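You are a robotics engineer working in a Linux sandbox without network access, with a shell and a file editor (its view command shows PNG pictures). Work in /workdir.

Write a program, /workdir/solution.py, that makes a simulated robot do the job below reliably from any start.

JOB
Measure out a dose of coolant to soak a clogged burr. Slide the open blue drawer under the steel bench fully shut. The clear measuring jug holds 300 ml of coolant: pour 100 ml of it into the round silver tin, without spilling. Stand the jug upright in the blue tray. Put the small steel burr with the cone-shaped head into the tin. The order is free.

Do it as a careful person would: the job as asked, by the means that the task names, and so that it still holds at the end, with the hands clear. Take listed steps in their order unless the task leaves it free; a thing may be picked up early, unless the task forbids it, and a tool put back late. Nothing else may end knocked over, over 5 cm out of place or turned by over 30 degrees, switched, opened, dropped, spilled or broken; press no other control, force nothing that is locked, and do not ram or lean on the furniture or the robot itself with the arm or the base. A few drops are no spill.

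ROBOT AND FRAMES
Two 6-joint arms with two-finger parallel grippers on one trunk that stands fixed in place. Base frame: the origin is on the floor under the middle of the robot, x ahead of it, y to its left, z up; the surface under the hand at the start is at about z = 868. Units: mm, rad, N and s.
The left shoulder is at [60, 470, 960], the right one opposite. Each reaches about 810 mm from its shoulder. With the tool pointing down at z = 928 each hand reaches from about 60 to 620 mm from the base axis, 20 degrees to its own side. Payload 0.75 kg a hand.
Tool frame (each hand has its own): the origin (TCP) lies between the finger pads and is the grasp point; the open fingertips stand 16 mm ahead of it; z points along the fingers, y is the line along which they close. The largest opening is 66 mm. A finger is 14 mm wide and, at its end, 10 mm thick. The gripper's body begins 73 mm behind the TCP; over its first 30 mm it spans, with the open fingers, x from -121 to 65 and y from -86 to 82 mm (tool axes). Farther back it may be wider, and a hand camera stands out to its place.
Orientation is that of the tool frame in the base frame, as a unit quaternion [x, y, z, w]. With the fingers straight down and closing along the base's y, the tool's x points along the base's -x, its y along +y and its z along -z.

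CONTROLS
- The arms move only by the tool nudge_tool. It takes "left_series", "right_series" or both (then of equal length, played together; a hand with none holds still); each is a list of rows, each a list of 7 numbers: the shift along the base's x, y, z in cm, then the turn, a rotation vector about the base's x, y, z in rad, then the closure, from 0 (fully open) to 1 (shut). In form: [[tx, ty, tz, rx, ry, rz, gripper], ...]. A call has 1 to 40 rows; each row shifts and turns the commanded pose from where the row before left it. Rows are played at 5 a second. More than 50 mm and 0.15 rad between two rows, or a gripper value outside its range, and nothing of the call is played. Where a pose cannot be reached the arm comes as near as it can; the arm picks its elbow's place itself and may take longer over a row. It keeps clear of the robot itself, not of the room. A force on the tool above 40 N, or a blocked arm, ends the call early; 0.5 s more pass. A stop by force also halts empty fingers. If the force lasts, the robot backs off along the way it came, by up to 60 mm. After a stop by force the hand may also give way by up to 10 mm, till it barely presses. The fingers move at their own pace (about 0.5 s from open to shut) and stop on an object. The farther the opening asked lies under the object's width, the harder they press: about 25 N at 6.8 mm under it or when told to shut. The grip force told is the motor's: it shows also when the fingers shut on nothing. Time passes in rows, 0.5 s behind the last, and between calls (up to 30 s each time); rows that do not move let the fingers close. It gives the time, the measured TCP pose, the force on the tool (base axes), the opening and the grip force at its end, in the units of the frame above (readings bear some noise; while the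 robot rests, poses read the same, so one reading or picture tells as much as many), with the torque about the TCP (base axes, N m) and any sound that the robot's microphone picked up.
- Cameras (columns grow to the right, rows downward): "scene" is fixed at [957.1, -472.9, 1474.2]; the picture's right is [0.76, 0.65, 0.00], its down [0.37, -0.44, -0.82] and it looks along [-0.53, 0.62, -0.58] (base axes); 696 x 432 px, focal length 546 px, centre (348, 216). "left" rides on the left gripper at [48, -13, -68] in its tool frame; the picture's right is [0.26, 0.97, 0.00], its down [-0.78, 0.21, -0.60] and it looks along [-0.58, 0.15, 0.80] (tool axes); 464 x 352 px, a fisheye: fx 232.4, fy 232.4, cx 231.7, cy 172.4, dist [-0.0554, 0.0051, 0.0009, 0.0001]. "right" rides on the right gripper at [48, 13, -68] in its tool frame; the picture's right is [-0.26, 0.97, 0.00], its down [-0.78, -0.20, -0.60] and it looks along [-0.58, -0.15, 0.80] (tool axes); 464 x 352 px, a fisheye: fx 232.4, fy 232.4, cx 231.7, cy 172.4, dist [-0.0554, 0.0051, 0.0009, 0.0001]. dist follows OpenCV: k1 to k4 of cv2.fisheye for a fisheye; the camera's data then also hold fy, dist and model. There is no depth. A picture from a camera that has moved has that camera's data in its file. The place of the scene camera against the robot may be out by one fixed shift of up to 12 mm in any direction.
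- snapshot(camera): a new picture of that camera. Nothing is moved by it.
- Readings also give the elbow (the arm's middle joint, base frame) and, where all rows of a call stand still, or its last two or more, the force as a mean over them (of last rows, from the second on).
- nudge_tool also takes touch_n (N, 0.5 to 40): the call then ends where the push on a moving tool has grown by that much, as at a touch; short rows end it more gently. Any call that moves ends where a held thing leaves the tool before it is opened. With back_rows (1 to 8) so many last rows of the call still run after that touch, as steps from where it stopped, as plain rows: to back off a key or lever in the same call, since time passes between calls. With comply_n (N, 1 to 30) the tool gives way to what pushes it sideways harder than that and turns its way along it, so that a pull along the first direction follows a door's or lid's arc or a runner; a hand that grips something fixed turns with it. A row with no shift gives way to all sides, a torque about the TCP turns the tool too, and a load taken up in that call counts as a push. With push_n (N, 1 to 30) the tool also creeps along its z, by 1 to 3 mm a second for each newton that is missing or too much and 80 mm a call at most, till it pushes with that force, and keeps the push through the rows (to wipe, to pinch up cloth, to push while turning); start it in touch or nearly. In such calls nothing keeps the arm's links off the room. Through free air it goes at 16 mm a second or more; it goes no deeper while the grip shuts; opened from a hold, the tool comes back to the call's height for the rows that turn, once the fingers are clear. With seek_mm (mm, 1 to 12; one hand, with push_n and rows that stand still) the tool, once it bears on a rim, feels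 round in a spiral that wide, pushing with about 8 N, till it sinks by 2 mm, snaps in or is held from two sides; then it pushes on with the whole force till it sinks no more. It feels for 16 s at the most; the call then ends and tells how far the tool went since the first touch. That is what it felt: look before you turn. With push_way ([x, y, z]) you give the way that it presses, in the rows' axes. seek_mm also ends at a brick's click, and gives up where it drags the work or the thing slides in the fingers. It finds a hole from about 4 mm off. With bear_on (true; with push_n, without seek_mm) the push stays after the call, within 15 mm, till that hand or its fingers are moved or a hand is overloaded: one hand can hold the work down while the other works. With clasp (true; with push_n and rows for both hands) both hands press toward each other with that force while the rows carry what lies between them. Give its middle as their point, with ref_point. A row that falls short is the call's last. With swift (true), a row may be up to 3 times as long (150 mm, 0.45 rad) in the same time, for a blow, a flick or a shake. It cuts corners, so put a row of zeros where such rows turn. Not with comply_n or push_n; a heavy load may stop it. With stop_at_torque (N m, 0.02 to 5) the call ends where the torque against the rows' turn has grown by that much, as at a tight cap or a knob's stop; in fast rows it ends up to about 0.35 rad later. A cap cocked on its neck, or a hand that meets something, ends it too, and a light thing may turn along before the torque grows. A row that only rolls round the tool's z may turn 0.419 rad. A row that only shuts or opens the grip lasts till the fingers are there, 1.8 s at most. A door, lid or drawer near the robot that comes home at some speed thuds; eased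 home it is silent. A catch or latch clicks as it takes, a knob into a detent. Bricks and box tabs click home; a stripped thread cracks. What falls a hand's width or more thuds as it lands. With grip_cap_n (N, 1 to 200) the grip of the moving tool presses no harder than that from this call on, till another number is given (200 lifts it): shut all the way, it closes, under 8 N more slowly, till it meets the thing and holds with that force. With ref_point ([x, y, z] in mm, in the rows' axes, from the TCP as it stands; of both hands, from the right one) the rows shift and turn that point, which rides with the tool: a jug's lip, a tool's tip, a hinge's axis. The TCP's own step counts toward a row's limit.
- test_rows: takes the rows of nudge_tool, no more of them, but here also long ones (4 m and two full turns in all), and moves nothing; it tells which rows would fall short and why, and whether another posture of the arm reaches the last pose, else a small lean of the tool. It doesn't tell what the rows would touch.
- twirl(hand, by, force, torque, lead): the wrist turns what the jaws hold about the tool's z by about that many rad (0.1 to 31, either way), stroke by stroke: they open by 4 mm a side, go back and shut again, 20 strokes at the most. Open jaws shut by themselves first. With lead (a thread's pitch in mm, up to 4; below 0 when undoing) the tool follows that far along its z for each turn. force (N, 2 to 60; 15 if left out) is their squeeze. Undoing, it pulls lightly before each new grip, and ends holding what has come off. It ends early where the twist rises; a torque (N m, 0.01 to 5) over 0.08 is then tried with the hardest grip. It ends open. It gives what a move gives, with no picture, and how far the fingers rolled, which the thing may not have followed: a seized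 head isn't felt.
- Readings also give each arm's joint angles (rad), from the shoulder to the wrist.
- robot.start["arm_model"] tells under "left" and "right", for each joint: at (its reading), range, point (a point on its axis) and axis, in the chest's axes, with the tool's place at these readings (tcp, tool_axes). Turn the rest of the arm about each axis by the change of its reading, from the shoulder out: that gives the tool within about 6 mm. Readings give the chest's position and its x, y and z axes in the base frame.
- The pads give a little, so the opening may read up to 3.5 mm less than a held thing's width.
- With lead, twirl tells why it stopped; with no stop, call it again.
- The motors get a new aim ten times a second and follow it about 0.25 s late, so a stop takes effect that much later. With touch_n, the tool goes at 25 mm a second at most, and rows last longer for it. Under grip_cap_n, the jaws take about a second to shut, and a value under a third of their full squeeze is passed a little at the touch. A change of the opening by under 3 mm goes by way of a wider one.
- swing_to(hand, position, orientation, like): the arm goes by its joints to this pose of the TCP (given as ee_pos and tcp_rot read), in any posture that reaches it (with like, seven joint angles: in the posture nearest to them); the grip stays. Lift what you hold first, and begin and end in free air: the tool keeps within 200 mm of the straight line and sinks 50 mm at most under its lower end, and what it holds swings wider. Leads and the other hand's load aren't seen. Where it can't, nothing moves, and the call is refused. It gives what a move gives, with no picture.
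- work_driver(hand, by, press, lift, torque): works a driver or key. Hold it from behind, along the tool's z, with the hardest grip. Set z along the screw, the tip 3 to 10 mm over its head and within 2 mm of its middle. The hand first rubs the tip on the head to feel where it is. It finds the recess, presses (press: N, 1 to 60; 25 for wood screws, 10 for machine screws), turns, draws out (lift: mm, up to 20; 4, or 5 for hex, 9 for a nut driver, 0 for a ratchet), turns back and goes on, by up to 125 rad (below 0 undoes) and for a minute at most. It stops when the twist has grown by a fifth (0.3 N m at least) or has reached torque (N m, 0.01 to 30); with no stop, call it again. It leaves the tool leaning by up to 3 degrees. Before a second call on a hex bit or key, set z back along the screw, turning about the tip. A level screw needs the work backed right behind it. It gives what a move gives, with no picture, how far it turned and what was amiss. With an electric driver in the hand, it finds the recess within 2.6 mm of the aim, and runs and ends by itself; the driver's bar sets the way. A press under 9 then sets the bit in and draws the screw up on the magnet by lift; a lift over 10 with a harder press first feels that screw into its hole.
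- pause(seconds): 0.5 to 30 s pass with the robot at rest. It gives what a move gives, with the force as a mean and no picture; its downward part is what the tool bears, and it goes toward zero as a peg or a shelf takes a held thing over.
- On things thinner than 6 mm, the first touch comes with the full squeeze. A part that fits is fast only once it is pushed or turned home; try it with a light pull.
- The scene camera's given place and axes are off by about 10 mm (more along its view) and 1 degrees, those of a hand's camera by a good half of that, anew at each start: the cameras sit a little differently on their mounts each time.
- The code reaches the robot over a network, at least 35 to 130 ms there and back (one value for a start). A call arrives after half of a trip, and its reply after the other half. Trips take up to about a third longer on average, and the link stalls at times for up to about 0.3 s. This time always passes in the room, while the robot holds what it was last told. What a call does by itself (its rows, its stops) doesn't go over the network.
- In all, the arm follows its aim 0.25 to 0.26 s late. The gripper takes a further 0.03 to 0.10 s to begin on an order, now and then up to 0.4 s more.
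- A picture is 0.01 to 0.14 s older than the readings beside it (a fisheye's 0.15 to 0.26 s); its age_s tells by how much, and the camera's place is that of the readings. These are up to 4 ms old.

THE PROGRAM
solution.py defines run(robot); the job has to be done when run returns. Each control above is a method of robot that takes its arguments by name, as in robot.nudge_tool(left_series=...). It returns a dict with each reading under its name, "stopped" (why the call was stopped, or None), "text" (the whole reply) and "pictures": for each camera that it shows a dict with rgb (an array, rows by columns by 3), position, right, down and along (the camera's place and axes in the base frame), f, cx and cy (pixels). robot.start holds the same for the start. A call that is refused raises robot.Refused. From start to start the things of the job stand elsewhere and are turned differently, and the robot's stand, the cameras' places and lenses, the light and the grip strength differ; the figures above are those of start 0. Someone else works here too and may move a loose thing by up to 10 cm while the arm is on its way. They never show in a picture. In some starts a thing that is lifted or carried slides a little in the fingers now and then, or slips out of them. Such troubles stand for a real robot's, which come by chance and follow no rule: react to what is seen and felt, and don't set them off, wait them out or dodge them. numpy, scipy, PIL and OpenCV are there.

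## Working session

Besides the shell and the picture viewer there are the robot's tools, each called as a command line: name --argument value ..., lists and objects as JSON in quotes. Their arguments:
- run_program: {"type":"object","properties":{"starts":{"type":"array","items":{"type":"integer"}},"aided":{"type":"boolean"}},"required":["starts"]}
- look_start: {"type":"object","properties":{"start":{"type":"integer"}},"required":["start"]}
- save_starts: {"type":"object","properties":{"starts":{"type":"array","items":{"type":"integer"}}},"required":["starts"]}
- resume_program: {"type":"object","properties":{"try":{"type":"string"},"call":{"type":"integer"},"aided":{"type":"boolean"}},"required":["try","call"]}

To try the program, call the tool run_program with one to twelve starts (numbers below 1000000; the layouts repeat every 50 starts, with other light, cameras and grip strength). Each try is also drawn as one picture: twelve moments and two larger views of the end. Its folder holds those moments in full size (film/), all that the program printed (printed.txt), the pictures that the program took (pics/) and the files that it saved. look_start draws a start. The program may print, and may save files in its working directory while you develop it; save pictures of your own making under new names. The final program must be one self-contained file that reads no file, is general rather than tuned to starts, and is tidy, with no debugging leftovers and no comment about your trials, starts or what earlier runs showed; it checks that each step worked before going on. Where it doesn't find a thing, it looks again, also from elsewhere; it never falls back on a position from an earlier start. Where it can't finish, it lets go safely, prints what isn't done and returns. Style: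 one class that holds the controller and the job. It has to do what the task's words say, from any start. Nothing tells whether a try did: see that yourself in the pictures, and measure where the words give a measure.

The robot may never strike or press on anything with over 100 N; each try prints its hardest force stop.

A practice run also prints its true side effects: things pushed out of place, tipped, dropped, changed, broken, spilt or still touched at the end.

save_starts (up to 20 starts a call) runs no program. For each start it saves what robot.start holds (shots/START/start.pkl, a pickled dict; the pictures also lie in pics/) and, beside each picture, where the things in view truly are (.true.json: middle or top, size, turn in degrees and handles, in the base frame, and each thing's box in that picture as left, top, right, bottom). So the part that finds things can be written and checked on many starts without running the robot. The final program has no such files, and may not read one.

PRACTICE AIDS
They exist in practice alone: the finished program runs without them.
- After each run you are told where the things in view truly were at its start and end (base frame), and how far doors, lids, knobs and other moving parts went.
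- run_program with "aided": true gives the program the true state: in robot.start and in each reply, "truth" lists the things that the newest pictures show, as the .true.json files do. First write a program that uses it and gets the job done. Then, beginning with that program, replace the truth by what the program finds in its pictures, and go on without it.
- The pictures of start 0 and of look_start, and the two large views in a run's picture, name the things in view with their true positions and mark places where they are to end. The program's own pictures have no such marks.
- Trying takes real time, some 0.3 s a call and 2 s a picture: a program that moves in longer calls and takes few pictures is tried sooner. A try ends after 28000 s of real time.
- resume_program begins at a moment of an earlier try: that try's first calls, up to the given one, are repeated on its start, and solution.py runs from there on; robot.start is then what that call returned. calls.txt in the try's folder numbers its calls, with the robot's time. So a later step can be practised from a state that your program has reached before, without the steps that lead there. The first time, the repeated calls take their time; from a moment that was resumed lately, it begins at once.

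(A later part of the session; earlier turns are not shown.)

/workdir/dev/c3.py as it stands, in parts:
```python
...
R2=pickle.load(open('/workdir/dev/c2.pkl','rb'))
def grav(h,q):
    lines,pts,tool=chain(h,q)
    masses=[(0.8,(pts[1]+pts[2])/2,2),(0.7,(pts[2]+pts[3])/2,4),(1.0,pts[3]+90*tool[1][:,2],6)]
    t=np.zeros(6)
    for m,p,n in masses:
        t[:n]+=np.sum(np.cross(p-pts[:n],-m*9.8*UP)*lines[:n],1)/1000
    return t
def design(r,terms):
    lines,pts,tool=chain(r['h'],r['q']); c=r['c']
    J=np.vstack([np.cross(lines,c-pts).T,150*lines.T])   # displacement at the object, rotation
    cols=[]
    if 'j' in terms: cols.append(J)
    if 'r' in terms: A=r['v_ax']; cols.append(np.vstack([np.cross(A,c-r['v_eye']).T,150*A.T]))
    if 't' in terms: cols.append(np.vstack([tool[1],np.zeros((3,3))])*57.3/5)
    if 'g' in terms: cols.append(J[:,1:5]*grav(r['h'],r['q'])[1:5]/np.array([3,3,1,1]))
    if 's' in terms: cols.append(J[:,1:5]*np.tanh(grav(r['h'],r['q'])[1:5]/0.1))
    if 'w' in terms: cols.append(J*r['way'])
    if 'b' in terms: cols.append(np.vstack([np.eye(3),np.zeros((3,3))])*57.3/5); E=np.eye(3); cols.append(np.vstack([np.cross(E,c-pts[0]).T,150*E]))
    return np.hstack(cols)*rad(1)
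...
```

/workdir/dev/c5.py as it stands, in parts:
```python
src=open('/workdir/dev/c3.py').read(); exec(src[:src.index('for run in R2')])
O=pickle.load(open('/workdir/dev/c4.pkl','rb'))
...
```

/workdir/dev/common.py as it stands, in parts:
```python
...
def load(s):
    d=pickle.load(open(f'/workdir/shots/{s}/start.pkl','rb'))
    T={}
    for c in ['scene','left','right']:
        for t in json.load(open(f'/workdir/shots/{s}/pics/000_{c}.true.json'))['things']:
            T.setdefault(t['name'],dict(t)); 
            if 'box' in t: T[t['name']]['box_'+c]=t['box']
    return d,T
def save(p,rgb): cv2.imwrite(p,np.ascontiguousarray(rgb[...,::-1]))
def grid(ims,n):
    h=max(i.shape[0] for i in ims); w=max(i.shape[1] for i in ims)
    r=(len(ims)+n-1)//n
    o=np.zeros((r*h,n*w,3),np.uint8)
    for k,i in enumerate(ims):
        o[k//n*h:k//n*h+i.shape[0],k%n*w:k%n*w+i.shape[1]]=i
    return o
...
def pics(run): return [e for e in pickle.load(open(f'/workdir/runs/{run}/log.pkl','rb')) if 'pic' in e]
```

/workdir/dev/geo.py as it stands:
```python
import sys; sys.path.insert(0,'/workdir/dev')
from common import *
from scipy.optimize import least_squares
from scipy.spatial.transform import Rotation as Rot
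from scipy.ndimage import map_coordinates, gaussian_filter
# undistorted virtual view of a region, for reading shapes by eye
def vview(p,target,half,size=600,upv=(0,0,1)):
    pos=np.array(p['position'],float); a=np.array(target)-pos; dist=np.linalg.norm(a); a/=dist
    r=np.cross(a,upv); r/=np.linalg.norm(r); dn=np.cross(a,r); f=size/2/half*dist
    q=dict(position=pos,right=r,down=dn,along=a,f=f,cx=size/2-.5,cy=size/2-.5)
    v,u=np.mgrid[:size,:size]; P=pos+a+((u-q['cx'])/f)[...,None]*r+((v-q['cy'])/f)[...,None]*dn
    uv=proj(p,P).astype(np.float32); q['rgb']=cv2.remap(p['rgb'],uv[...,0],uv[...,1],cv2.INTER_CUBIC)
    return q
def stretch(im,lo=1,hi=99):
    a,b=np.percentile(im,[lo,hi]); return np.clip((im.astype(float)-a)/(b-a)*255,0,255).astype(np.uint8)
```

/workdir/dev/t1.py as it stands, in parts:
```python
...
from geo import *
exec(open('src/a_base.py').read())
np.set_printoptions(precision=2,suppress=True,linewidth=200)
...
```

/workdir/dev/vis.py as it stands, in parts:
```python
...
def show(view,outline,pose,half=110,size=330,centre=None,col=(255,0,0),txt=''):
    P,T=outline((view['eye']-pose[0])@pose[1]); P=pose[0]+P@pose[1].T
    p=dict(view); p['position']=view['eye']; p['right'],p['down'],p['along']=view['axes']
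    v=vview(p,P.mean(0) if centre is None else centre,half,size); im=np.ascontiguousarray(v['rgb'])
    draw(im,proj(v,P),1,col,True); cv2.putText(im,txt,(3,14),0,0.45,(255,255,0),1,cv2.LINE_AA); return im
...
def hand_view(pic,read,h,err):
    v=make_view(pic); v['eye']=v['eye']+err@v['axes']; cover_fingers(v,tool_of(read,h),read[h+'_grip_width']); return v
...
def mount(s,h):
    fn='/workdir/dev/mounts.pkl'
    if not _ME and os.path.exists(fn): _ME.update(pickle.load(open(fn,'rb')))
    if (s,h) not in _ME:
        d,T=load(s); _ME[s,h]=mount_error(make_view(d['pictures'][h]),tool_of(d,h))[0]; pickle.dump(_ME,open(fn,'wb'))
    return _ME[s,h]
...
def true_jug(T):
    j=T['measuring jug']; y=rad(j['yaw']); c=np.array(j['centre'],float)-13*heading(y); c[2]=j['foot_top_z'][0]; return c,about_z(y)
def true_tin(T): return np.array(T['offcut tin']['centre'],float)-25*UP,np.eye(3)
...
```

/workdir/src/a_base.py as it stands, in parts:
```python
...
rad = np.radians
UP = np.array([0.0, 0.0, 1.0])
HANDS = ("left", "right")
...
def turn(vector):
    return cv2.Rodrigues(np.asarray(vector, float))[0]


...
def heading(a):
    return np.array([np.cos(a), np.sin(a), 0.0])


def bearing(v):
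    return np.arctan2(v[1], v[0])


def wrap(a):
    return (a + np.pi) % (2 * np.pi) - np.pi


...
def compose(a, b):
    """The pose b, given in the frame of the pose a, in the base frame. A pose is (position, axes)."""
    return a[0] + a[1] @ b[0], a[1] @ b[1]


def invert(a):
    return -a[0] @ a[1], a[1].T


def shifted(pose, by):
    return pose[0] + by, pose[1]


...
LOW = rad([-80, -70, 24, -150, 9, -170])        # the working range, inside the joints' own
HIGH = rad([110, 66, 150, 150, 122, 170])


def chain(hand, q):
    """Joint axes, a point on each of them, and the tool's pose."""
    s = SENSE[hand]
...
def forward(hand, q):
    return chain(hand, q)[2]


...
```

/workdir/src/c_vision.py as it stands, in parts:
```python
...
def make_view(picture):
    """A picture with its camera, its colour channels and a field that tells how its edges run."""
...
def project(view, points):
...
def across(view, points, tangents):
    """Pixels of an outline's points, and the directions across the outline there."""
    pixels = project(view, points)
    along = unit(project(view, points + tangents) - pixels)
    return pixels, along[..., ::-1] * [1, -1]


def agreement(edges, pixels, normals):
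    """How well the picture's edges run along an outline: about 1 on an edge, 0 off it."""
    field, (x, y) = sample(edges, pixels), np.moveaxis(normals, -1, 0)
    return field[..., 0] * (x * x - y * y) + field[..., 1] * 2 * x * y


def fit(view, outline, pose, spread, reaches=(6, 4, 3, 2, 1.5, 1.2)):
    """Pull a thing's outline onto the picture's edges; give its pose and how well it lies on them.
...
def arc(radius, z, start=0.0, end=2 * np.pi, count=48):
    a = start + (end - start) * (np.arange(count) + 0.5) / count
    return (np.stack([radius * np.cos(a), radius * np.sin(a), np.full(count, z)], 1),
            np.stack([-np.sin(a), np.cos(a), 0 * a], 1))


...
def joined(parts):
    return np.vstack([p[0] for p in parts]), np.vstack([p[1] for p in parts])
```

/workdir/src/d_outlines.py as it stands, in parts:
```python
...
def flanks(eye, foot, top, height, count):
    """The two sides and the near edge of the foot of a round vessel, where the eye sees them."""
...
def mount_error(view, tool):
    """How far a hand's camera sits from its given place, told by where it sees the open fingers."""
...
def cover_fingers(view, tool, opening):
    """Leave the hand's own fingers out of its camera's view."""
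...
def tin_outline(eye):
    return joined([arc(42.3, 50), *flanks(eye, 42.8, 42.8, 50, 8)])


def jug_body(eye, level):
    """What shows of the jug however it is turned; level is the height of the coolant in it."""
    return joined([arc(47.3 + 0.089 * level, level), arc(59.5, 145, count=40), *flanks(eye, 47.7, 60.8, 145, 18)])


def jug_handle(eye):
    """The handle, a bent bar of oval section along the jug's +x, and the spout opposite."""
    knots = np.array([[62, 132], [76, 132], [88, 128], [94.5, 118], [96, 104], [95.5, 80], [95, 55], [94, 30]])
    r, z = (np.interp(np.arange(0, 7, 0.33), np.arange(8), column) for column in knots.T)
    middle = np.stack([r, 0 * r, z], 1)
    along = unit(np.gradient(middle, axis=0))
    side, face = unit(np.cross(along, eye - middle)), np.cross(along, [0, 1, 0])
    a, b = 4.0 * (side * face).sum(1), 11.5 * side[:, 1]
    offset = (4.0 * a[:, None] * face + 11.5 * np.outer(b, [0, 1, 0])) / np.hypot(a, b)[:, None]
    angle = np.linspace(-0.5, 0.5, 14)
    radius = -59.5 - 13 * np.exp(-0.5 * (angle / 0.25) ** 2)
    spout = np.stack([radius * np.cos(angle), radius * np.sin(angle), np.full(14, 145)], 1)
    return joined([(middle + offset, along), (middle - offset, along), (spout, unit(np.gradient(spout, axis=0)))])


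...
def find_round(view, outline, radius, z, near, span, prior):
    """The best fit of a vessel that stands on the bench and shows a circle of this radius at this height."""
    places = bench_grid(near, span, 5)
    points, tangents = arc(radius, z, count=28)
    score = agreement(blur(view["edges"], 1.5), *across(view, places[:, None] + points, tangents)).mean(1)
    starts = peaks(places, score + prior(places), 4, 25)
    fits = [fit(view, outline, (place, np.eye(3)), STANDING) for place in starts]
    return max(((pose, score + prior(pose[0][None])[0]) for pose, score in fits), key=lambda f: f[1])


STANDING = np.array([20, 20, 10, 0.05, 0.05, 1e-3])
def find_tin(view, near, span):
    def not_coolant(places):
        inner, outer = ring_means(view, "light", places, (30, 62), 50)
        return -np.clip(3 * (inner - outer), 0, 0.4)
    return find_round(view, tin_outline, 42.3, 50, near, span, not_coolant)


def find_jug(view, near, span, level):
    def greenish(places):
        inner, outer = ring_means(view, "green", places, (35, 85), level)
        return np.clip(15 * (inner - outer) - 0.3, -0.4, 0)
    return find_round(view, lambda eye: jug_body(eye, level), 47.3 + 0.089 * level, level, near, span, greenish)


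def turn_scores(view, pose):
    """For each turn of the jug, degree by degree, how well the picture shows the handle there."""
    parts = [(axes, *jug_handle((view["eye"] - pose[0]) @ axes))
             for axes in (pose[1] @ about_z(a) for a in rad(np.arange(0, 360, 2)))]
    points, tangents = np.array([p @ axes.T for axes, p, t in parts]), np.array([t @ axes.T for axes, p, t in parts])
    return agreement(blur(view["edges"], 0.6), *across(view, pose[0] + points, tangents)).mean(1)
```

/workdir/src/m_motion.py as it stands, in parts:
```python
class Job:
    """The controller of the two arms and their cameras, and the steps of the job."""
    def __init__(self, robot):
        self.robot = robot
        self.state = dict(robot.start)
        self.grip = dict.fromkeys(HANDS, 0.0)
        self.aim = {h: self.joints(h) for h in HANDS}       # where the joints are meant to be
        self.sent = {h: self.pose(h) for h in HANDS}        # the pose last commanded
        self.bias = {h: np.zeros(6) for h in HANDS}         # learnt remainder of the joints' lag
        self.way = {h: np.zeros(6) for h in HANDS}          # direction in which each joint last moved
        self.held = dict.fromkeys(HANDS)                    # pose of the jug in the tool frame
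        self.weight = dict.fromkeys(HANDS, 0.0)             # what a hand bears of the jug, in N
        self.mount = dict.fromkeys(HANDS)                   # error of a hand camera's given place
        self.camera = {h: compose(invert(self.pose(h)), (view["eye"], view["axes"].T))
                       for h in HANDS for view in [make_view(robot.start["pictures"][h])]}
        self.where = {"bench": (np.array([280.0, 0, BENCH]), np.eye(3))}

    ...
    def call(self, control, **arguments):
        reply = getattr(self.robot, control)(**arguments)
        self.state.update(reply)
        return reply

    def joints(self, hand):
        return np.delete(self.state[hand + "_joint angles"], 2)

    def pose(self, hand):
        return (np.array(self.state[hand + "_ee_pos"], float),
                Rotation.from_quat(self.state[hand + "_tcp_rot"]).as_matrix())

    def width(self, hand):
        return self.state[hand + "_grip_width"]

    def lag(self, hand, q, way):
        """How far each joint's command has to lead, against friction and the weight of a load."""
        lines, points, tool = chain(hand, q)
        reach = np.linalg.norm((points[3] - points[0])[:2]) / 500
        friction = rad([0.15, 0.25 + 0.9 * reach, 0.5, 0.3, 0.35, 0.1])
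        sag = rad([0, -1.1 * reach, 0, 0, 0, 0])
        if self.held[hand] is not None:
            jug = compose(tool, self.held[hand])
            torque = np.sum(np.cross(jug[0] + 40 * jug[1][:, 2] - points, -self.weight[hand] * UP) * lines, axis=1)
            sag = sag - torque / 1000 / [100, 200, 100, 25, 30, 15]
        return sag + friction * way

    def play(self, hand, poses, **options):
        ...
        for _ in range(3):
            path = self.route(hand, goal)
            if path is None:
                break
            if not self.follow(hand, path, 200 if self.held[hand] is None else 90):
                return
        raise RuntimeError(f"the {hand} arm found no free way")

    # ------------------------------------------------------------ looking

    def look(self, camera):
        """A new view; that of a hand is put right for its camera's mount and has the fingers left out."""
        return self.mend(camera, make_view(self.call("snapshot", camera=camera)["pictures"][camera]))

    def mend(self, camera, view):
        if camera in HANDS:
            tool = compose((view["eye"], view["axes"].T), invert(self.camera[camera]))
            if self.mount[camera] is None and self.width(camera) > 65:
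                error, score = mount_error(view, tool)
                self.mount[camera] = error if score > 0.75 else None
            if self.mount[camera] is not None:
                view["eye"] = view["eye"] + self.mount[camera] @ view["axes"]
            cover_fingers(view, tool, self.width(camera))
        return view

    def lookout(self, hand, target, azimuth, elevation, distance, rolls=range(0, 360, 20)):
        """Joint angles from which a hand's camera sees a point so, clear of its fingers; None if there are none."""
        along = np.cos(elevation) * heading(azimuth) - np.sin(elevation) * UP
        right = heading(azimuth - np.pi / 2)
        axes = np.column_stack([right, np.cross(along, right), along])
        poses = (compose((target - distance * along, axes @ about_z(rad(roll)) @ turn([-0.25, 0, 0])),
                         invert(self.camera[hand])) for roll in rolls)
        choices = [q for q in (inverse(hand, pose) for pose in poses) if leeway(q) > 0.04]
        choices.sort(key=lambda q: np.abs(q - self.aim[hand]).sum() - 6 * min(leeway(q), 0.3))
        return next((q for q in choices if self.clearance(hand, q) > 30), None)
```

View /workdir/dev/a.png

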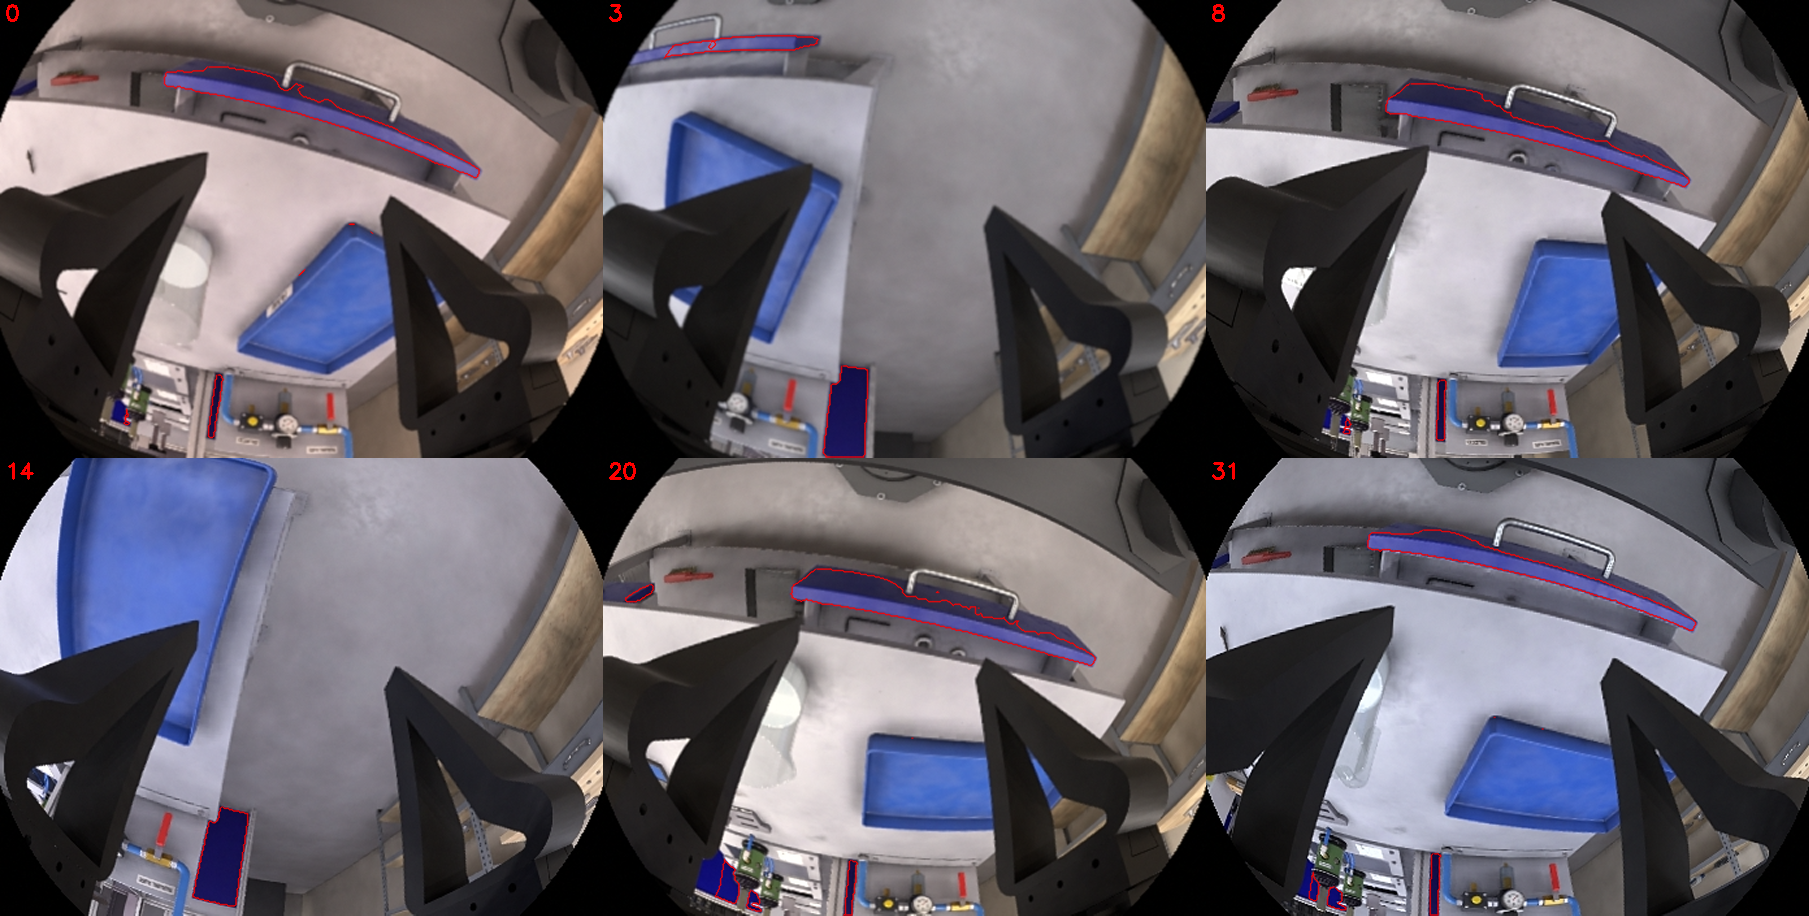

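```bash
cd /workdir; python - <<'EOF'
import re
s=open('src/m_motion.py').read()
head,rest=s.split("    # ------------------------------------------------------------ looking\n")
head=head.replace('''        self.grip = dict.fromkeys(HANDS, 0.0)
''','''        self.offset = {h: np.zeros(6) for h in HANDS}       # how far the joints stand from their readings
        self.doubt = np.diag([*OFFSET_SPREAD, *OFFSET_SPREAD, *[300.0] * 4]) ** 2
        self.grip = dict.fromkeys(HANDS, 0.0)
''')
head=head.replace('''        return np.delete(self.state[hand + "_joint angles"], 2)

    def pose(self, hand):
        return (np.array(self.state[hand + "_ee_pos"], float),
                Rotation.from_quat(self.state[hand + "_tcp_rot"]).as_matrix())
''','''        return np.delete(self.state[hand + "_joint angles"], 2) + self.offset[hand]

    def pose(self, hand):
        q = self.joints(hand)
        read = np.array(self.state[hand + "_ee_pos"], float), Rotation.from_quat(self.state[hand + "_tcp_rot"]).as_matrix()
        return compose(forward(hand, q), compose(invert(forward(hand, q - self.offset[hand])), read))
''')
head=head.replace('''        return sag + friction * way
''','''        return sag + friction * way - self.offset[hand]
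''').replace("How far each joint's command has to lead, against friction and the weight of a load.","How far each joint's command has to lead, against its offset, its friction and the weight of a load.")
open('src/m_motion.py','w').write(head.rstrip()+"\n")
open('src/n_looking.py','w').write('''
    # ------------------------------------------------------------ looking

    def look(self, camera):
        return self.mend(camera, self.call("snapshot", camera=camera)["pictures"][camera])

    def mend(self, camera, picture):
        """The view in a picture; that of a hand is put right for its camera's place and has the fingers left out."""
        view = make_view(picture)
        if camera in HANDS:
            tool = self.pose(camera)
            self.place_camera(camera, view)
            if self.mount[camera] is None and self.width(camera) > 65:
                error, score = mount_error(view, tool)
                self.mount[camera] = error if score > 0.75 else None
                self.place_camera(camera, view)
            cover_fingers(view, tool, self.width(camera))
        return view

    def place_camera(self, hand, view):
        eye, axes = compose(self.pose(hand), self.camera[hand])
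        view.update(eye=eye if self.mount[hand] is None else eye + axes @ self.mount[hand], axes=axes.T)

    def note(self, hand, view, name, seen):
        """Weigh a sighting of a standing vessel against its place and the joints' offsets, as a Kalman filter does."""
        lines, points, _ = chain(hand, self.joints(hand))
        middle = seen[0] + 45 * seen[1][:, 2]
        miss = np.r_[middle - self.where[name][0] - 45 * UP, np.cross(UP, seen[1][:, 2])[:2]]
        slope = np.zeros((5, 16))
        slope[:, SLOT[hand]] = -np.vstack([np.cross(lines, middle - points).T, lines.T[:2]])
        slope[:2, SLOT[name]] = np.eye(2)
        noise = np.diag([2.5, 2.5, 2.5, *[TILT_NOISE[name]] * 2]) ** 2
        noise[:3, :3] += 0.015 ** 2 * np.outer(middle - view["eye"], middle - view["eye"])
        for moved in (False, True):
            if moved:
                self.forget(name)
            weight = np.linalg.inv(slope @ self.doubt @ slope.T + noise)
            if miss @ weight @ miss < 22:
                break
        else:
            return False
        gain = self.doubt @ slope.T @ weight
        step, self.doubt = gain @ miss, self.doubt - gain @ slope @ self.doubt
        for h in HANDS:
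            self.offset[h], self.aim[h] = self.offset[h] + step[SLOT[h]], self.aim[h] + step[SLOT[h]]
        for vessel in TILT_NOISE.keys() & self.where.keys():
            self.where[vessel] = shifted(self.where[vessel], [*step[SLOT[vessel]], 0])
        self.place_camera(hand, view)
        return True

    def forget(self, name):
        """A vessel may have moved: only what is seen from now on counts."""
        self.doubt[SLOT[name]] = self.doubt[:, SLOT[name]] = 0
        self.doubt[SLOT[name], SLOT[name]] = 100 ** 2 * np.eye(2)
        if name == "jug":
            self.turns = 0

'''+rest[rest.index("    def lookout"):])
s=open('src/a_base.py').read()
s=s.replace('''HIGH = rad([110, 66, 150, 150, 122, 170])
''','''HIGH = rad([110, 66, 150, 150, 122, 170])
OFFSET_SPREAD = rad([1.3, 1.3, 1.5, 2.5, 1.8, 2.5])
TILT_NOISE = {"tin": rad(2.5), "jug": rad(1.5)}
SLOT = {"left": slice(0, 6), "right": slice(6, 12), "tin": slice(12, 14), "jug": slice(14, 16)}
''')
open('src/a_base.py','w').write(s)
s=open('src/d_outlines.py').read()
s=s.replace('''    fits = [fit(view, outline, (place, np.eye(3)), STANDING) for place in starts]
    return max(((pose, score + prior(pose[0][None])[0]) for pose, score in fits), key=lambda f: f[1])
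''','''
    def best_of(poses):
        fits = [fit(view, outline, pose, STANDING) for pose in poses]
        return max(((pose, score + prior(pose[0][None])[0]) for pose, score in fits), key=lambda f: f[1])

    foot, axes = best_of((place, np.eye(3)) for place in starts)[0]
    leans = [axes, np.eye(3), *(turn(0.06 * heading(a)) for a in np.arange(6) * np.pi / 3)]
    return best_of((foot + z * (axes[:, 2] - lean[:, 2]), lean) for lean in leans)
''').replace("degree by degree","in steps of two degrees")
open('src/d_outlines.py','w').write(s)
EOF
cat > dev/fake.py <<'EOF'
from vis import *
import glob
exec(''.join(open(f).read() for f in sorted(glob.glob('/workdir/src/[m-y]_*.py'))))
class Bot:
    def __init__(s,n): s.start=load(n)[0]
EOF
cat > dev/c6.py <<'EOF'
from fake import *
import sys
for n in (25,26):
    L=pics(f'012_start{n}'); j=Job(Bot(n)); T=load(n)[1]; J=true_jug(T); N=true_tin(T)
    for h in HANDS: j.mend(h,j.robot.start['pictures'][h])
    j.where['tin']=shifted(N,[20,10,0]); j.where['jug']=(J[0]+[10,-15,0],np.eye(3)); j.turns=0
    order=[22,25,27,0,3,4]; order+=[k for k in range(len(L)) if k not in order]
    for i,k in enumerate(order):
        e=L[k]; h=e['cam']; j.state.update(e['read']); v=j.mend(h,e['pic']); o=f"{h[0]}{e['n']:3d}"
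        for name,f,tr in (('tin',lambda:find_tin(v,j.where['tin'][0],40),N),('jug',lambda:find_jug(v,j.where['jug'][0],40,41.5),J)):
            p,s=f(); o+=f" | {name} {s:.2f} {p[0]+45*p[1][:,2]-j.where[name][0]-45*UP} t{np.degrees(np.cross(UP,p[1][:,2])[:2])}"
            if name=='jug':
                sc=turn_scores(v,p); o+=' yaw %4.0f %.2f'%(np.degrees(wrap(rad(2*sc.argmax())-bearing(J[1][:,0]))),sc.max())
            if i<6 and s>0.55: o+=' '+str(j.note(h,v,name,p))
        print(o)
        if i==5: print(np.degrees(j.offset['left']),np.degrees(j.offset['right']),j.where['tin'][0]-N[0],j.where['jug'][0]-J[0])
EOF
cd dev; time python c6.py
```

```text
l 57 | tin 0.91 [-23.2 -11.9  -7.1] t[-4.1  0.1] True | jug 0.77 [-9.6 17.2 -0.7] t[-0.   0.1] yaw    1 0.37 True
l 64 | tin 1.09 [12.7  0.2 14.9] t[-1.9 -0.6] True | jug 0.77 [ 2.6  2.  -0. ] t[-0.4 -0.8] yaw   -1 0.28 True
l 68 | tin 1.02 [-1.4  2.1 -2.5] t[0.7 0.1] True | jug 0.66 [-1.5 -0.5 -1.2] t[-1.2  0.4] yaw    3 0.42 True
r  5 | tin 0.79 [-1.9 -4.2 -6.7] t[ 1.3 -4.4] True | jug 0.74 [ -0.    1.3 -10.3] t[-2.2 -0.4] yaw   -1 0.40 True
r 13 | tin 1.10 [ 2.4 -1.5 17.9] t[ 0.8 -2.9] True | jug 0.74 [3.9 1.9 3. ] t[-0.3 -1.1] yaw -133 0.20 True
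r 15 | tin 0.88 [-2.6  4.2 -3.9] t[-1.4 -0.6] True | jug 0.78 [-0.5  3.4 -2.5] t[-0.8 -1. ] yaw    1 0.38 True
[-0.6 -0.2  0.5 -0.2 -1.3 -1.9] [-1.8  0.3 -0.7  3.8 -1.  -2.3] [10.7  0.5  0. ] [11.3  0.6  0. ]
r  7 | tin 0.83 [-3.8  0.3 -3. ] t[-1.1 -0.6] | jug 0.62 [-4.4  4.7 -4. ] t[ 0.2 -1. ] yaw   89 0.24
r 10 | tin 0.94 [-1.4 -0.5 -3.7] t[ 2.9 -0.4] | jug 0.69 [ 0.4  0.2 -2.3] t[-0.7 -0.2] yaw   95 0.20
r 17 | tin 0.94 [ 1.8  0.4 -3.8] t[ 2.6 -3.1] | jug 0.78 [ 3.2  1.3 -1.4] t[ 0.1 -1.3] yaw  133 0.25
r 19 | tin 0.94 [2.  1.9 1. ] t[ 0.1 -1.4] | jug 0.80 [3.7 2.8 2.4] t[-0.3 -1.2] yaw   -1 0.26
r 21 | tin 0.75 [-1.2 -0.3 -2.4] t[-4.8 -2. ] | jug 0.78 [ 1.2 -1.6 -3.4] t[-0. -1.] yaw   -1 0.20
r 23 | tin 0.73 [-4.4 -0.5 -4. ] t[ 2.4 -1. ] | jug 0.65 [-3.6  3.6 -3.7] t[-0.4  0.4] yaw    1 0.26
r 26 | tin 0.86 [-2.   3.   2.8] t[-2.8 -4.3] | jug 0.78 [2.1 2.8 0.9] t[ 0.2 -1.3] yaw   -1 0.42
r 28 | tin 0.94 [ 2.  1. -0.] t[-0.2 -1. ] | jug 0.77 [2.3 1.7 1.3] t[-0.5 -0.9] yaw   -5 0.25
r 30 | tin 0.85 [0.4 2.5 1.5] t[-0.  -2.1] | jug 0.90 [1.6 2.8 3.7] t[-0.4 -0.9] yaw    1 0.33
r 32 | tin 1.05 [1.4 6.8 3.6] t[ 0.1 -0.4] | jug 0.86 [1.4 7.6 5.8] t[ 0.1 -0.9] yaw   -1 0.24
r 35 | tin 0.88 [-2.8 -1.7 -4.2] t[-1.8 -2.4] | jug 0.79 [-1.1 -0.4 -5.4] t[-0.9 -0.7] yaw  -13 0.25
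r 37 | tin 0.75 [0.2 0.8 0.9] t[ 0.1 -1.9] | jug 0.83 [1.7 1.9 1.4] t[-0.6 -0.7] yaw   -1 0.48
r 40 | tin 0.81 [-1.8  3.   0.7] t[-3.3 -0.9] | jug 0.75 [0.9 0.9 0.3] t[ 0.2 -1.3] yaw    5 0.27
r 43 | tin 0.94 [1.8 4.4 2.9] t[-0.1 -0.6] | jug 0.75 [2.6 6.  3.7] t[-0.  -1.4] yaw   -3 0.33
r 46 | tin 0.91 [0.9 3.  1.2] t[-0.1 -1.8] | jug 0.82 [2.1 4.1 3. ] t[ 0.4 -1.7] yaw   -1 0.37
r 48 | tin 0.88 [-0.9 -0.5 -2.6] t[ 0.7 -2.8] | jug 0.62 [ 2.3  3.6 -3.2] t[-0.1 -1.6] yaw  137 0.16
r 50 | tin 0.90 [-6.9 -0.3 -6.1] t[-0.8 -0.3] | jug 0.61 [-8.1  4.1 -8.1] t[ 0.5 -1. ] yaw  111 0.24
r 52 | tin 0.85 [ 2.7 -1.  -1. ] t[ 0.  -0.7] | jug 0.86 [3.6 0.3 0.9] t[-0.2 -1.1] yaw   -1 0.49
r 54 | tin 1.03 [0.4 1.8 1.7] t[-0.2 -0.4] | jug 0.86 [2.8 3.  1.7] t[ 0.1 -1.5] yaw   -1 0.30
l 59 | tin 0.91 [3.6 3.7 0.4] t[ 0.1 -0.3] | jug 0.75 [ 0.3  2.3 -1.2] t[-1.3 -0.1] yaw    3 0.27
l 61 | tin 1.02 [7.  3.3 1. ] t[ 1.  -0.8] | jug 0.70 [ 2.9  0.5 -1.5] t[-1.2 -0.5] yaw    3 0.36
l 66 | tin 0.97 [ 3.2  2.1 -4.2] t[1.7 0.9] | jug 0.71 [ 2.1  0.9 -3.5] t[-0.2 -0.9] yaw    1 0.43
l 70 | tin 0.86 [ 0.9 -2.5 -0.6] t[-4.  -0.9] | jug 0.76 [ 0.5 -3.2 -1.5] t[-1.  -0.6] yaw    1 0.34
l 72 | tin 1.01 [ 2.  -3.7 -2.3] t[-0.5  0.7] | jug 0.83 [ 3.  -2.1 -2.8] t[-0.2 -0.8] yaw   -1 0.35
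l 74 | tin 0.95 [ 1.1  1.8 -0.5] t[0.3 0.2] | jug 0.65 [-1.7  0.9 -1.5] t[-1.1  0.1] yaw    3 0.27
l 76 | tin 0.89 [ 1.3 -3.1  0.4] t[ 0.1 -0.1] | jug 0.79 [ 0.7 -2.4 -2. ] t[-1.1 -0.8] yaw    1 0.31
l 78 | tin 1.01 [0.2 0.8 0.4] t[ 1.  -0.2] | jug 0.71 [-2.3  0.1  0.7] t[-0.6  1. ] yaw    1 0.30
l 80 | tin 1.05 [ 1.4 -0.3 -3.8] t[-0.2  1.1] | jug 0.65 [-0.4  1.  -2.2] t[-0.4  0.4] yaw  177 0.15
l 57 | tin 0.88 [-28.  -12.6  -4.7] t[-3.8  0.1] True | jug 0.73 [-14.7  15.3  -2. ] t[-0.4  1.1] yaw   -1 0.44 True
l 64 | tin 1.11 [13.5 -3.2 17.7] t[-2.6 -1.1] True | jug 0.71 [ 2.6  1.3 -1.3] t[-0.5 -0.8] yaw   39 0.23 True
l 68 | tin 0.87 [-0.  -0.3  4.6] t[-4.1 -1.1] True | jug 0.73 [ 1.  -1.9 -0.6] t[-1.3 -0.4] yaw   -1 0.46 True
r  5 | tin 0.76 [-3.   1.8 -6.7] t[-0.6 -0.3] True | jug 0.68 [ 1.4  2.1 -2.5] t[-0.4 -0.8] yaw    1 0.18 True
r 13 | tin 0.97 [ 0.4 -4.2  8. ] t[ 0.5 -1.2] True | jug 0.74 [0.1 1.2 1.9] t[-0.4 -1.3] yaw  -75 0.22 True
r 15 | tin 0.81 [ -4.9   4.3 -11. ] t[-2.3 -0.2] True | jug 0.67 [-4.6  4.6 -5.8] t[-0.4 -1.5] yaw    9 0.20 True
[-0.4  0.1  0.3 -0.3 -1.1 -3. ] [-1.6 -0.4 -0.2  2.5 -0.7 -2.2] [ 7.4 -1.7  0. ] [ 8.1 -2.8  0. ]
r  7 | tin 0.80 [0.8 0.8 1. ] t[ 0.2 -1.2] | jug 0.52 [-0.2 -5.6 10.1] t[ 1.7 -0.4] yaw  163 0.36
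r 10 | tin 0.94 [ 3.2 -0.3 -1.7] t[ 3.7 -0.5] | jug 0.62 [0.7 0.6 1.5] t[ 0.2 -2.3] yaw    1 0.38
r 17 | tin 0.83 [ 5.5 -1.4 -1.5] t[ 2.6 -3.6] | jug 0.70 [ 2.7 -1.4  2. ] t[-1.6 -1.8] yaw    1 0.21
r 19 | tin 0.86 [3.9 1.3 3.1] t[-0.3 -2.9] | jug 0.71 [3.5 3.6 3.7] t[ 0.7 -2.7] yaw    3 0.21
r 21 | tin 0.67 [-0.3 -4.  -0.9] t[-2.  -1.8] | jug 0.66 [ 0.4 -3.1 -0.7] t[-0.5 -1.1] yaw   -1 0.23
r 23 | tin 0.80 [-2.5  1.1 -4.6] t[-0.6 -1.2] | jug 0.56 [-4.9 -5.6  0.7] t[-0.1 -2.3] yaw   43 0.32
r 26 | tin 0.76 [ 2.4  1.4 -0.1] t[-1.4 -2.6] | jug 0.69 [0.8 2.4 0.8] t[ 0.1 -1.7] yaw   -1 0.17
r 28 | tin 0.83 [ 3.4 -1.8  2.5] t[-1.1 -1.3] | jug 0.74 [ 2.7 -0.9  1.9] t[-0.8 -1.2] yaw   57 0.15
r 30 | tin 0.70 [4.5 1.1 3.6] t[-0.9 -1.8] | jug 0.78 [0.9 1.8 4.9] t[-0.6 -1. ] yaw  -87 0.06
r 32 | tin 0.91 [2.6 5.  4.5] t[-1.   0.3] | jug 0.75 [0.5 6.2 4.6] t[-0.2 -0.9] yaw -107 0.09
r 35 | tin 0.81 [-0.8 -2.8 -1.2] t[-2.6 -1.6] | jug 0.72 [-1.4 -0.6 -3.8] t[-0.1 -1.6] yaw    1 0.39
r 37 | tin 0.75 [2.2 0.5 1.8] t[-0.9 -2.4] | jug 0.74 [0.6 1.8 3.5] t[ 0.1 -1.6] yaw    1 0.14
r 40 | tin 0.72 [4.2 2.6 2.3] t[-3.9 -0.8] | jug 0.72 [1.6 0.7 3. ] t[-0.4 -1.4] yaw    1 0.21
r 43 | tin 0.87 [2.2 3.4 0.7] t[-0.9 -0.4] | jug 0.72 [0.2 5.8 0.2] t[ 0.1 -1.6] yaw   -1 0.16
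r 46 | tin 0.76 [5.4 1.5 5.6] t[-0.8 -1.6] | jug 0.71 [2.4 2.8 5.8] t[-0.2 -1.2] yaw   -3 0.19
r 48 | tin 0.85 [3.5 0.7 2.4] t[-0.7 -1.8] | jug 0.53 [ 4.9 -0.3  5.9] t[ 0.6 -1.9] yaw  175 0.19
r 50 | tin 0.87 [-6.1  0.3 -2.8] t[-1.  -0.6] | jug 0.56 [-8.   2.4 -2.4] t[ 0.1 -0.5] yaw    1 0.25
r 52 | tin 0.75 [ 7.7 -3.6  5.8] t[ 0.  -2.7] | jug 0.74 [ 4.8 -1.9  6.1] t[-1.3 -2.4] yaw   81 0.19
r 54 | tin 0.96 [ 5.8 -0.2  6.5] t[-0.7 -0.3] | jug 0.70 [3.9 1.1 5.7] t[-0.4 -1.7] yaw   69 0.19
l 59 | tin 0.91 [ 1.3  2.1 -1.1] t[ 0.  -0.1] | jug 0.68 [-0.1  2.  -1.6] t[-1.1 -0.8] yaw   -1 0.43
l 61 | tin 0.94 [2.7 4.9 2.9] t[ 0.4 -0.4] | jug 0.76 [ 0.7  1.1 -0.4] t[-1.2 -0.8] yaw    1 0.40
l 66 | tin 1.08 [5.5 2.4 0.3] t[0.9 1.4] | jug 0.74 [2.  3.9 2.1] t[-0.8 -0.3] yaw   -1 0.42
l 70 | tin 1.03 [ 2.5  1.  -0.4] t[-0.1  0.8] | jug 0.74 [ 3.2  2.3 -0. ] t[ 0.2 -0.6] yaw   -1 0.28
l 72 | tin 0.93 [-2.   3.6 -5.1] t[ 0.8 -0.7] | jug 0.69 [-3.   3.9 -2.4] t[ 0.4 -0. ] yaw   -1 0.28
l 74 | tin 0.92 [ 0.9 -1.8  2.4] t[ 0.2 -0.4] | jug 0.72 [ 2.  -1.1  0.8] t[-0.4 -1.1] yaw   -1 0.41
l 76 | tin 0.93 [-2.8  5.5 -0.8] t[ 1.3 -1. ] | jug 0.66 [-2.   3.3 -0.7] t[-0.2 -0.4] yaw   -1 0.26
l 78 | tin 1.06 [ 1.   1.3 -1.7] t[0.2 0.5] | jug 0.61 [0.4 2.4 0.4] t[ 0.9 -0.3] yaw -133 0.15
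l 80 | tin 1.09 [ 2.1  1.  -1.4] t[0.3 0.5] | jug 0.72 [ 1.6  1.7 -1.5] t[-1.2  0.1] yaw   -5 0.46
real	0m54.906s
user	0m47.649s
sys	0m0.649s
```

```bash
cd /workdir/dev; cat > c7.py <<'EOF'
from vis import *
from scipy.optimize import least_squares
src=open('/workdir/dev/c3.py').read(); exec(src[:src.index('def design')])
S0=np.array([42.3,50,42.8,42.8,51.0,41.5,59.5,145,47.7,60.8,47.7]); SN='tinrim tinh tinflank tinfoot liqr liqz rimr rimz flank0 flank1 foot'.split()
def pts(S,eye,N,J):
    e=eye-N; f=flanks(e,S[2],S[2],50,8); g=flanks(e,S[3],S[3],50,8)
    a=joined([arc(S[0],S[1])]+f[:2]+g[2:])
    e=eye-J; f=flanks(e,S[8],S[9],145,18); g=flanks(e,S[10],60.8,145,18)
    b=joined([arc(S[4],S[5]),arc(S[6],S[7],count=40)]+f[:2]+g[2:])
    return np.vstack([a[0]+N,b[0]+J]),np.vstack([a[1],b[1]])
D=[]
for ri,run in enumerate(R2):
    for e,r in zip(pics(run),R2[run]):
        if r['s']<0.55: continue
        h=e['cam']; v=hand_view(e['pic'],e['read'],h,e['mount'][h]); N=true_tin(e['T'])[0]; J=true_jug(e['T'])[0]
        w=dict(v,eye=r['eye'],axes=r['ax']); P,Tn=pts(S0,w['eye'],N,J); px,nn=across(w,P,Tn); off=np.arange(-2.5,2.6,.25)
        pr=agreement(v['edges'],px[:,None]+off[:,None]*nn[:,None],nn[:,None]); b=pr.argmax(1); ok=(b>0)&(b<len(off)-1)&(pr.max(1)>0.45)
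        b=np.clip(b,1,len(off)-2); i=np.arange(len(b)); a_,b_,c_=pr[i,b-1],pr[i,b],pr[i,b+1]; m=off[b]+0.125*(a_-c_)/np.minimum(a_-2*b_+c_,-1e-6)
        D.append(dict(k=2*ri+HANDS.index(h),ri=ri,h=h,v={k:v[k] for k in('f','fy','cx','cy','dist','model','eye','axes')},eye0=r['eye'],px=px+m[:,None]*nn,nn=nn,ok=ok,N=N,J=J,q=r['q'],tool=r['tool'],g=grav(h,r['q']),way=r['way']))
n=len(D); print(n)
def unpack(x): return x[:11],x[11:15],x[15:21],x[21:29].reshape(2,4),x[29:29+60].reshape(4,15),x[89:].reshape(n,6)
SIG=np.r_[[3]*11,[1]*4,[.5]*6,[1]*8,np.tile([*[2]*6,.7,.7,.7,2,2,3,1,2,2],4),np.tile([.7,.7,.7,.15,.15,.15],n)]
def res(x):
    S,G,W,O,H,Z=unpack(x); out=[]
    for d,z in zip(D,Z):
        p=H[d['k']]; dq=p[:6]+W*d['way']; dq[1:5]+=G*d['g'][1:5]/[3,3,1,1]
        C=compose(forward(d['h'],d['q']+rad(dq)),invert(forward(d['h'],d['q']))); eye,ax=compose(C,(d['v']['eye'],d['v']['axes'].T))
        eye=eye+ax@(p[9:12]+z[:3]); ax=ax@turn(rad(p[6:9]+z[3:])); k=1+p[12]/100
        w=dict(d['v'],eye=eye,axes=ax.T,f=d['v']['f']*k,fy=d['v']['fy']*k,cx=d['v']['cx']+p[13],cy=d['v']['cy']+p[14])
        P,_=pts(S0+S,d['eye0'],d['N']+[*O[d['ri'],:2],0],d['J']+[*O[d['ri'],2:],0])
        r=((project(w,P)-d['px'])*d['nn']).sum(1)[d['ok']]/0.5; out.append(np.sign(r)*np.sqrt(2*(np.sqrt(1+r*r)-1))*0.5)
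    return np.concatenate(out+[x/SIG])
x=np.zeros(len(SIG)); lens=np.cumsum([0]+[d['ok'].sum() for d in D])
for it in range(12):
    r=res(x); Jm=np.zeros((len(r),len(x)))
    for i in range(89): y=x.copy(); y[i]+=1e-3; Jm[:,i]=(res(y)-r)/1e-3
    for c in range(6):
        y=x.copy(); y[89+c::6]+=1e-3; dr=(res(y)-r)/1e-3
        for k in range(n): Jm[lens[k]:lens[k+1],89+6*k+c]=dr[lens[k]:lens[k+1]]; Jm[lens[-1]+89+6*k+c,89+6*k+c]=1/SIG[89+6*k+c]
    x=x-np.linalg.solve(Jm.T@Jm,Jm.T@r)*(1 if it>3 else .6)
sd=np.sqrt(np.diag(np.linalg.inv(Jm.T@Jm))); S,G,W,O,H,Z=unpack(x); np.set_printoptions(precision=2)
print('cost',r@r/len(r)); print({k:(round(float(a),2),round(float(b),2)) for k,a,b in zip(SN,S0+S,sd)}); print('flex',G,sd[11:15],'way',W); print('obj',O); print(H); print(sd[29:44]); print('per picture',Z.std(0))
EOF
time python c7.py
```

```text
65
cost 0.29676816554906754
{'tinrim': (42.02, 0.11), 'tinh': (48.87, 0.22), 'tinflank': (42.29, 0.13), 'tinfoot': (42.38, 0.16), 'liqr': (50.59, 0.14), 'liqz': (42.28, 0.22), 'rimr': (59.1, 0.16), 'rimz': (144.03, 0.39), 'flank0': (47.43, 0.15), 'flank1': (60.29, 0.14), 'foot': (46.88, 0.18)}
flex [0.14 0.5  0.14 0.14] [0.04 0.2  0.07 0.09] way [-0.06 -0.08 -0.07 -0.15 -0.   -0.13]
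obj [[ 0.67  1.27  1.94  0.4 ]
 [-0.27  0.55  0.12 -0.8 ]]
[[ 0.12 -0.35 -0.67 -0.18 -0.59 -2.11 -0.31 -0.03 -0.09  0.97  0.6  -1.18 -0.11  0.1  -0.6 ]
 [-1.59 -0.78  0.07  4.37 -1.12 -1.82 -0.11  0.9  -0.22  0.16  0.25 -1.08 -0.43  1.4   0.17]
 [ 0.01 -0.43 -0.19 -0.06 -0.76 -2.69 -0.15 -0.16 -0.02  0.31  0.84 -3.6   0.46  0.93 -0.18]
 [-0.96 -0.73 -0.15  3.07 -0.63 -0.78 -0.19  1.04  0.26 -1.57  2.15 -2.76  0.31  0.24  0.2 ]]
[0.05 0.17 0.34 0.07 0.09 0.66 0.34 0.46 0.54 0.67 0.5  1.27 0.31 1.32 1.35]
per picture [0.54 0.47 0.44 0.12 0.12 0.12]
real	3m2.685s
user	2m47.496s
sys	0m0.731s
```

```bash
cd /workdir; python - <<'EOF'
s=open('src/d_outlines.py').read()
s=s.replace("arc(42.3, 50), *flanks(eye, 42.8, 42.8, 50, 8)","arc(42, 49), *flanks(eye, 42.3, 42.3, 49, 8)")
s=s.replace("arc(47.3 + 0.089 * level, level), arc(59.5, 145, count=40), *flanks(eye, 47.7, 60.8, 145, 18)","arc(bore(level), level), arc(59.1, 144, count=40), *flanks(eye, 47.2, 60.3, 144, 18)")
s=s.replace("tin_outline, 42.3, 50,","tin_outline, 42, 49,").replace("47.3 + 0.089 * level, level, near","bore(level), level, near")
s=s.replace('''def jug_body(''','''def bore(level):
    return 46.8 + 0.089 * level


def jug_body(''').replace("radius = -59.5 - 13","radius = -59.1 - 13").replace("np.full(14, 145)","np.full(14, 144)")
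open('src/d_outlines.py','w').write(s)
EOF
cd dev; sed -i 's/41\.5/42.3/g' c6.py; python c6.py | grep -v '^l' | awk 'NR<=12 || (NR>=24 && NR<=34)'
```

```text
r  5 | tin 0.81 [-0.  -7.4 -3.8] t[ 1.4 -4.3] True | jug 0.75 [ -1.4   0.9 -10.1] t[-2.3  0. ] yaw   -1 0.41 True
r 13 | tin 1.09 [ 1.3  1.2 17. ] t[ 1.2 -2.7] True | jug 0.72 [3.4 2.1 1.3] t[-0.3 -0.5] yaw -133 0.21 True
r 15 | tin 0.89 [-2.6  4.  -2.4] t[-0.7  1.2] True | jug 0.78 [-1.9  2.4 -1.6] t[-0.7 -0.3] yaw    3 0.39 True
[-0.4 -0.1  0.5 -0.2 -1.1 -2.1] [-1.6  0.3 -0.4  3.9 -0.9 -2. ] [6.7 2.2 0. ] [7.7 1.1 0. ]
r  7 | tin 0.85 [-2.1 -1.5 -0.2] t[-1.2 -0.1] | jug 0.60 [-3.2  2.4 -2.3] t[ 0.4 -0.6] yaw   91 0.25
r 10 | tin 0.97 [ 0.1 -1.1 -2.5] t[2.3 1.7] | jug 0.69 [ 1.6 -0.6 -2.1] t[-0.9  0.1] yaw   95 0.21
r 17 | tin 0.96 [ 2.3 -0.7 -2.6] t[ 2.6 -2.8] | jug 0.79 [ 3.6 -0.4 -0.8] t[-0.4 -1.1] yaw  133 0.25
r 19 | tin 0.94 [1.8 0.1 1.9] t[-0.2 -0.1] | jug 0.78 [3.7 0.9 1.4] t[-0.4 -0.6] yaw    3 0.30
r 21 | tin 0.77 [-0.9 -0.3 -0.8] t[-4.9 -1.6] | jug 0.80 [ 1.4 -2.3 -2.8] t[-0.3 -0.6] yaw   -1 0.17
r 23 | tin 0.74 [-2.5 -2.  -1.6] t[ 2.3 -1. ] | jug 0.65 [-2.8  4.4 -3.8] t[ 0.7 -0.1] yaw  157 0.23
r 26 | tin 0.87 [-1.6  2.3  3.2] t[-2.7 -4. ] | jug 0.80 [2.3 1.6 0.6] t[ 0.2 -0.8] yaw   -1 0.37
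r 28 | tin 0.96 [1.4 0.1 0.2] t[-0.1 -0.3] | jug 0.74 [ 1.7  0.3 -0. ] t[-0.6 -0.4] yaw    1 0.31
r  5 | tin 0.77 [-0.9 -0.8 -3.6] t[-0.5 -0.1] True | jug 0.68 [ 0.5  1.9 -3.3] t[-0.6 -0.3] yaw    1 0.18 True
r 13 | tin 0.97 [-0.6 -0.7  7.4] t[ 0.6 -0.7] True | jug 0.74 [-0.3  1.8  0.5] t[-0.3 -0.8] yaw  -75 0.23 True
r 15 | tin 0.81 [-5.3  4.1 -9. ] t[-2.2  0.4] True | jug 0.66 [-5.7  3.6 -4.9] t[-0.4 -1. ] yaw    9 0.21 True
[-0.3  0.2  0.3 -0.3 -1.  -3.1] [-1.4 -0.4  0.   2.6 -0.7 -1.9] [ 3.8 -0.2  0. ] [ 4.6 -2.3  0. ]
r  7 | tin 0.79 [ 2.2 -0.9  3.4] t[ 0.2 -0.7] | jug 0.56 [1.6 0.8 6.7] t[ 2.  -1.1] yaw  145 0.23
r 10 | tin 0.93 [ 4.3 -1.1  1.3] t[-1.2 -1.5] | jug 0.62 [ 2.3 -0.6  1.3] t[-0.1 -1.7] yaw    1 0.37
r 17 | tin 0.86 [ 5.9 -2.5 -0.4] t[ 2.6 -3.5] | jug 0.69 [ 3.4 -3.1  2.2] t[-1.7 -1.1] yaw    1 0.22
r 19 | tin 0.86 [ 3.9 -0.5  3.5] t[-0.4 -2.2] | jug 0.71 [3.8 1.2 3.1] t[ 0.6 -2.4] yaw    3 0.21
r 21 | tin 0.69 [ 0.4 -4.4  0.4] t[-1.6 -0.5] | jug 0.65 [ 1.  -3.7 -0.5] t[-0.8 -0.6] yaw   -1 0.28
r 23 | tin 0.80 [-0.8 -0.1 -2.7] t[-0.6 -0.9] | jug 0.57 [-3.4 -3.1 -1.2] t[-1.9 -0.4] yaw   45 0.31
r 26 | tin 0.77 [ 3.4  0.7 -0.3] t[-2.4 -1.3] | jug 0.70 [1.5 1.2 0.3] t[-0.1 -1.3] yaw   -1 0.16
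```

```bash
cd /workdir/dev; cat > v3.py <<'EOF'
from vis import *
R2=pickle.load(open('c2.pkl','rb')); ims=[]
for run,ks in (('012_start25',[0,9,14,20]),('012_start26',[22,24,26,2])):
  for k in ks:
    e=pics(run)[k]; r=R2[run][k]; h=e['cam']; v=hand_view(e['pic'],e['read'],h,e['mount'][h]); v['eye'],v['axes']=r['eye'],r['ax']; J=true_jug(e['T'])
    p,s=fit(v,lambda eye:jug_body(eye,42.3),J,STANDING,(2,1.5,1.2))
    c=p[0]+p[1]@[30,0,80]
    pp=dict(v); pp['position']=v['eye']; pp['right'],pp['down'],pp['along']=v['axes']
    a=stretch(vview(pp,c,115,440)['rgb'],2,99.5); b=show(v,jug_handle,p,115,440,c); ims+=[a,b]
save('a.png',grid(ims,4))
EOF
python v3.py
```

```text
(no output)
```

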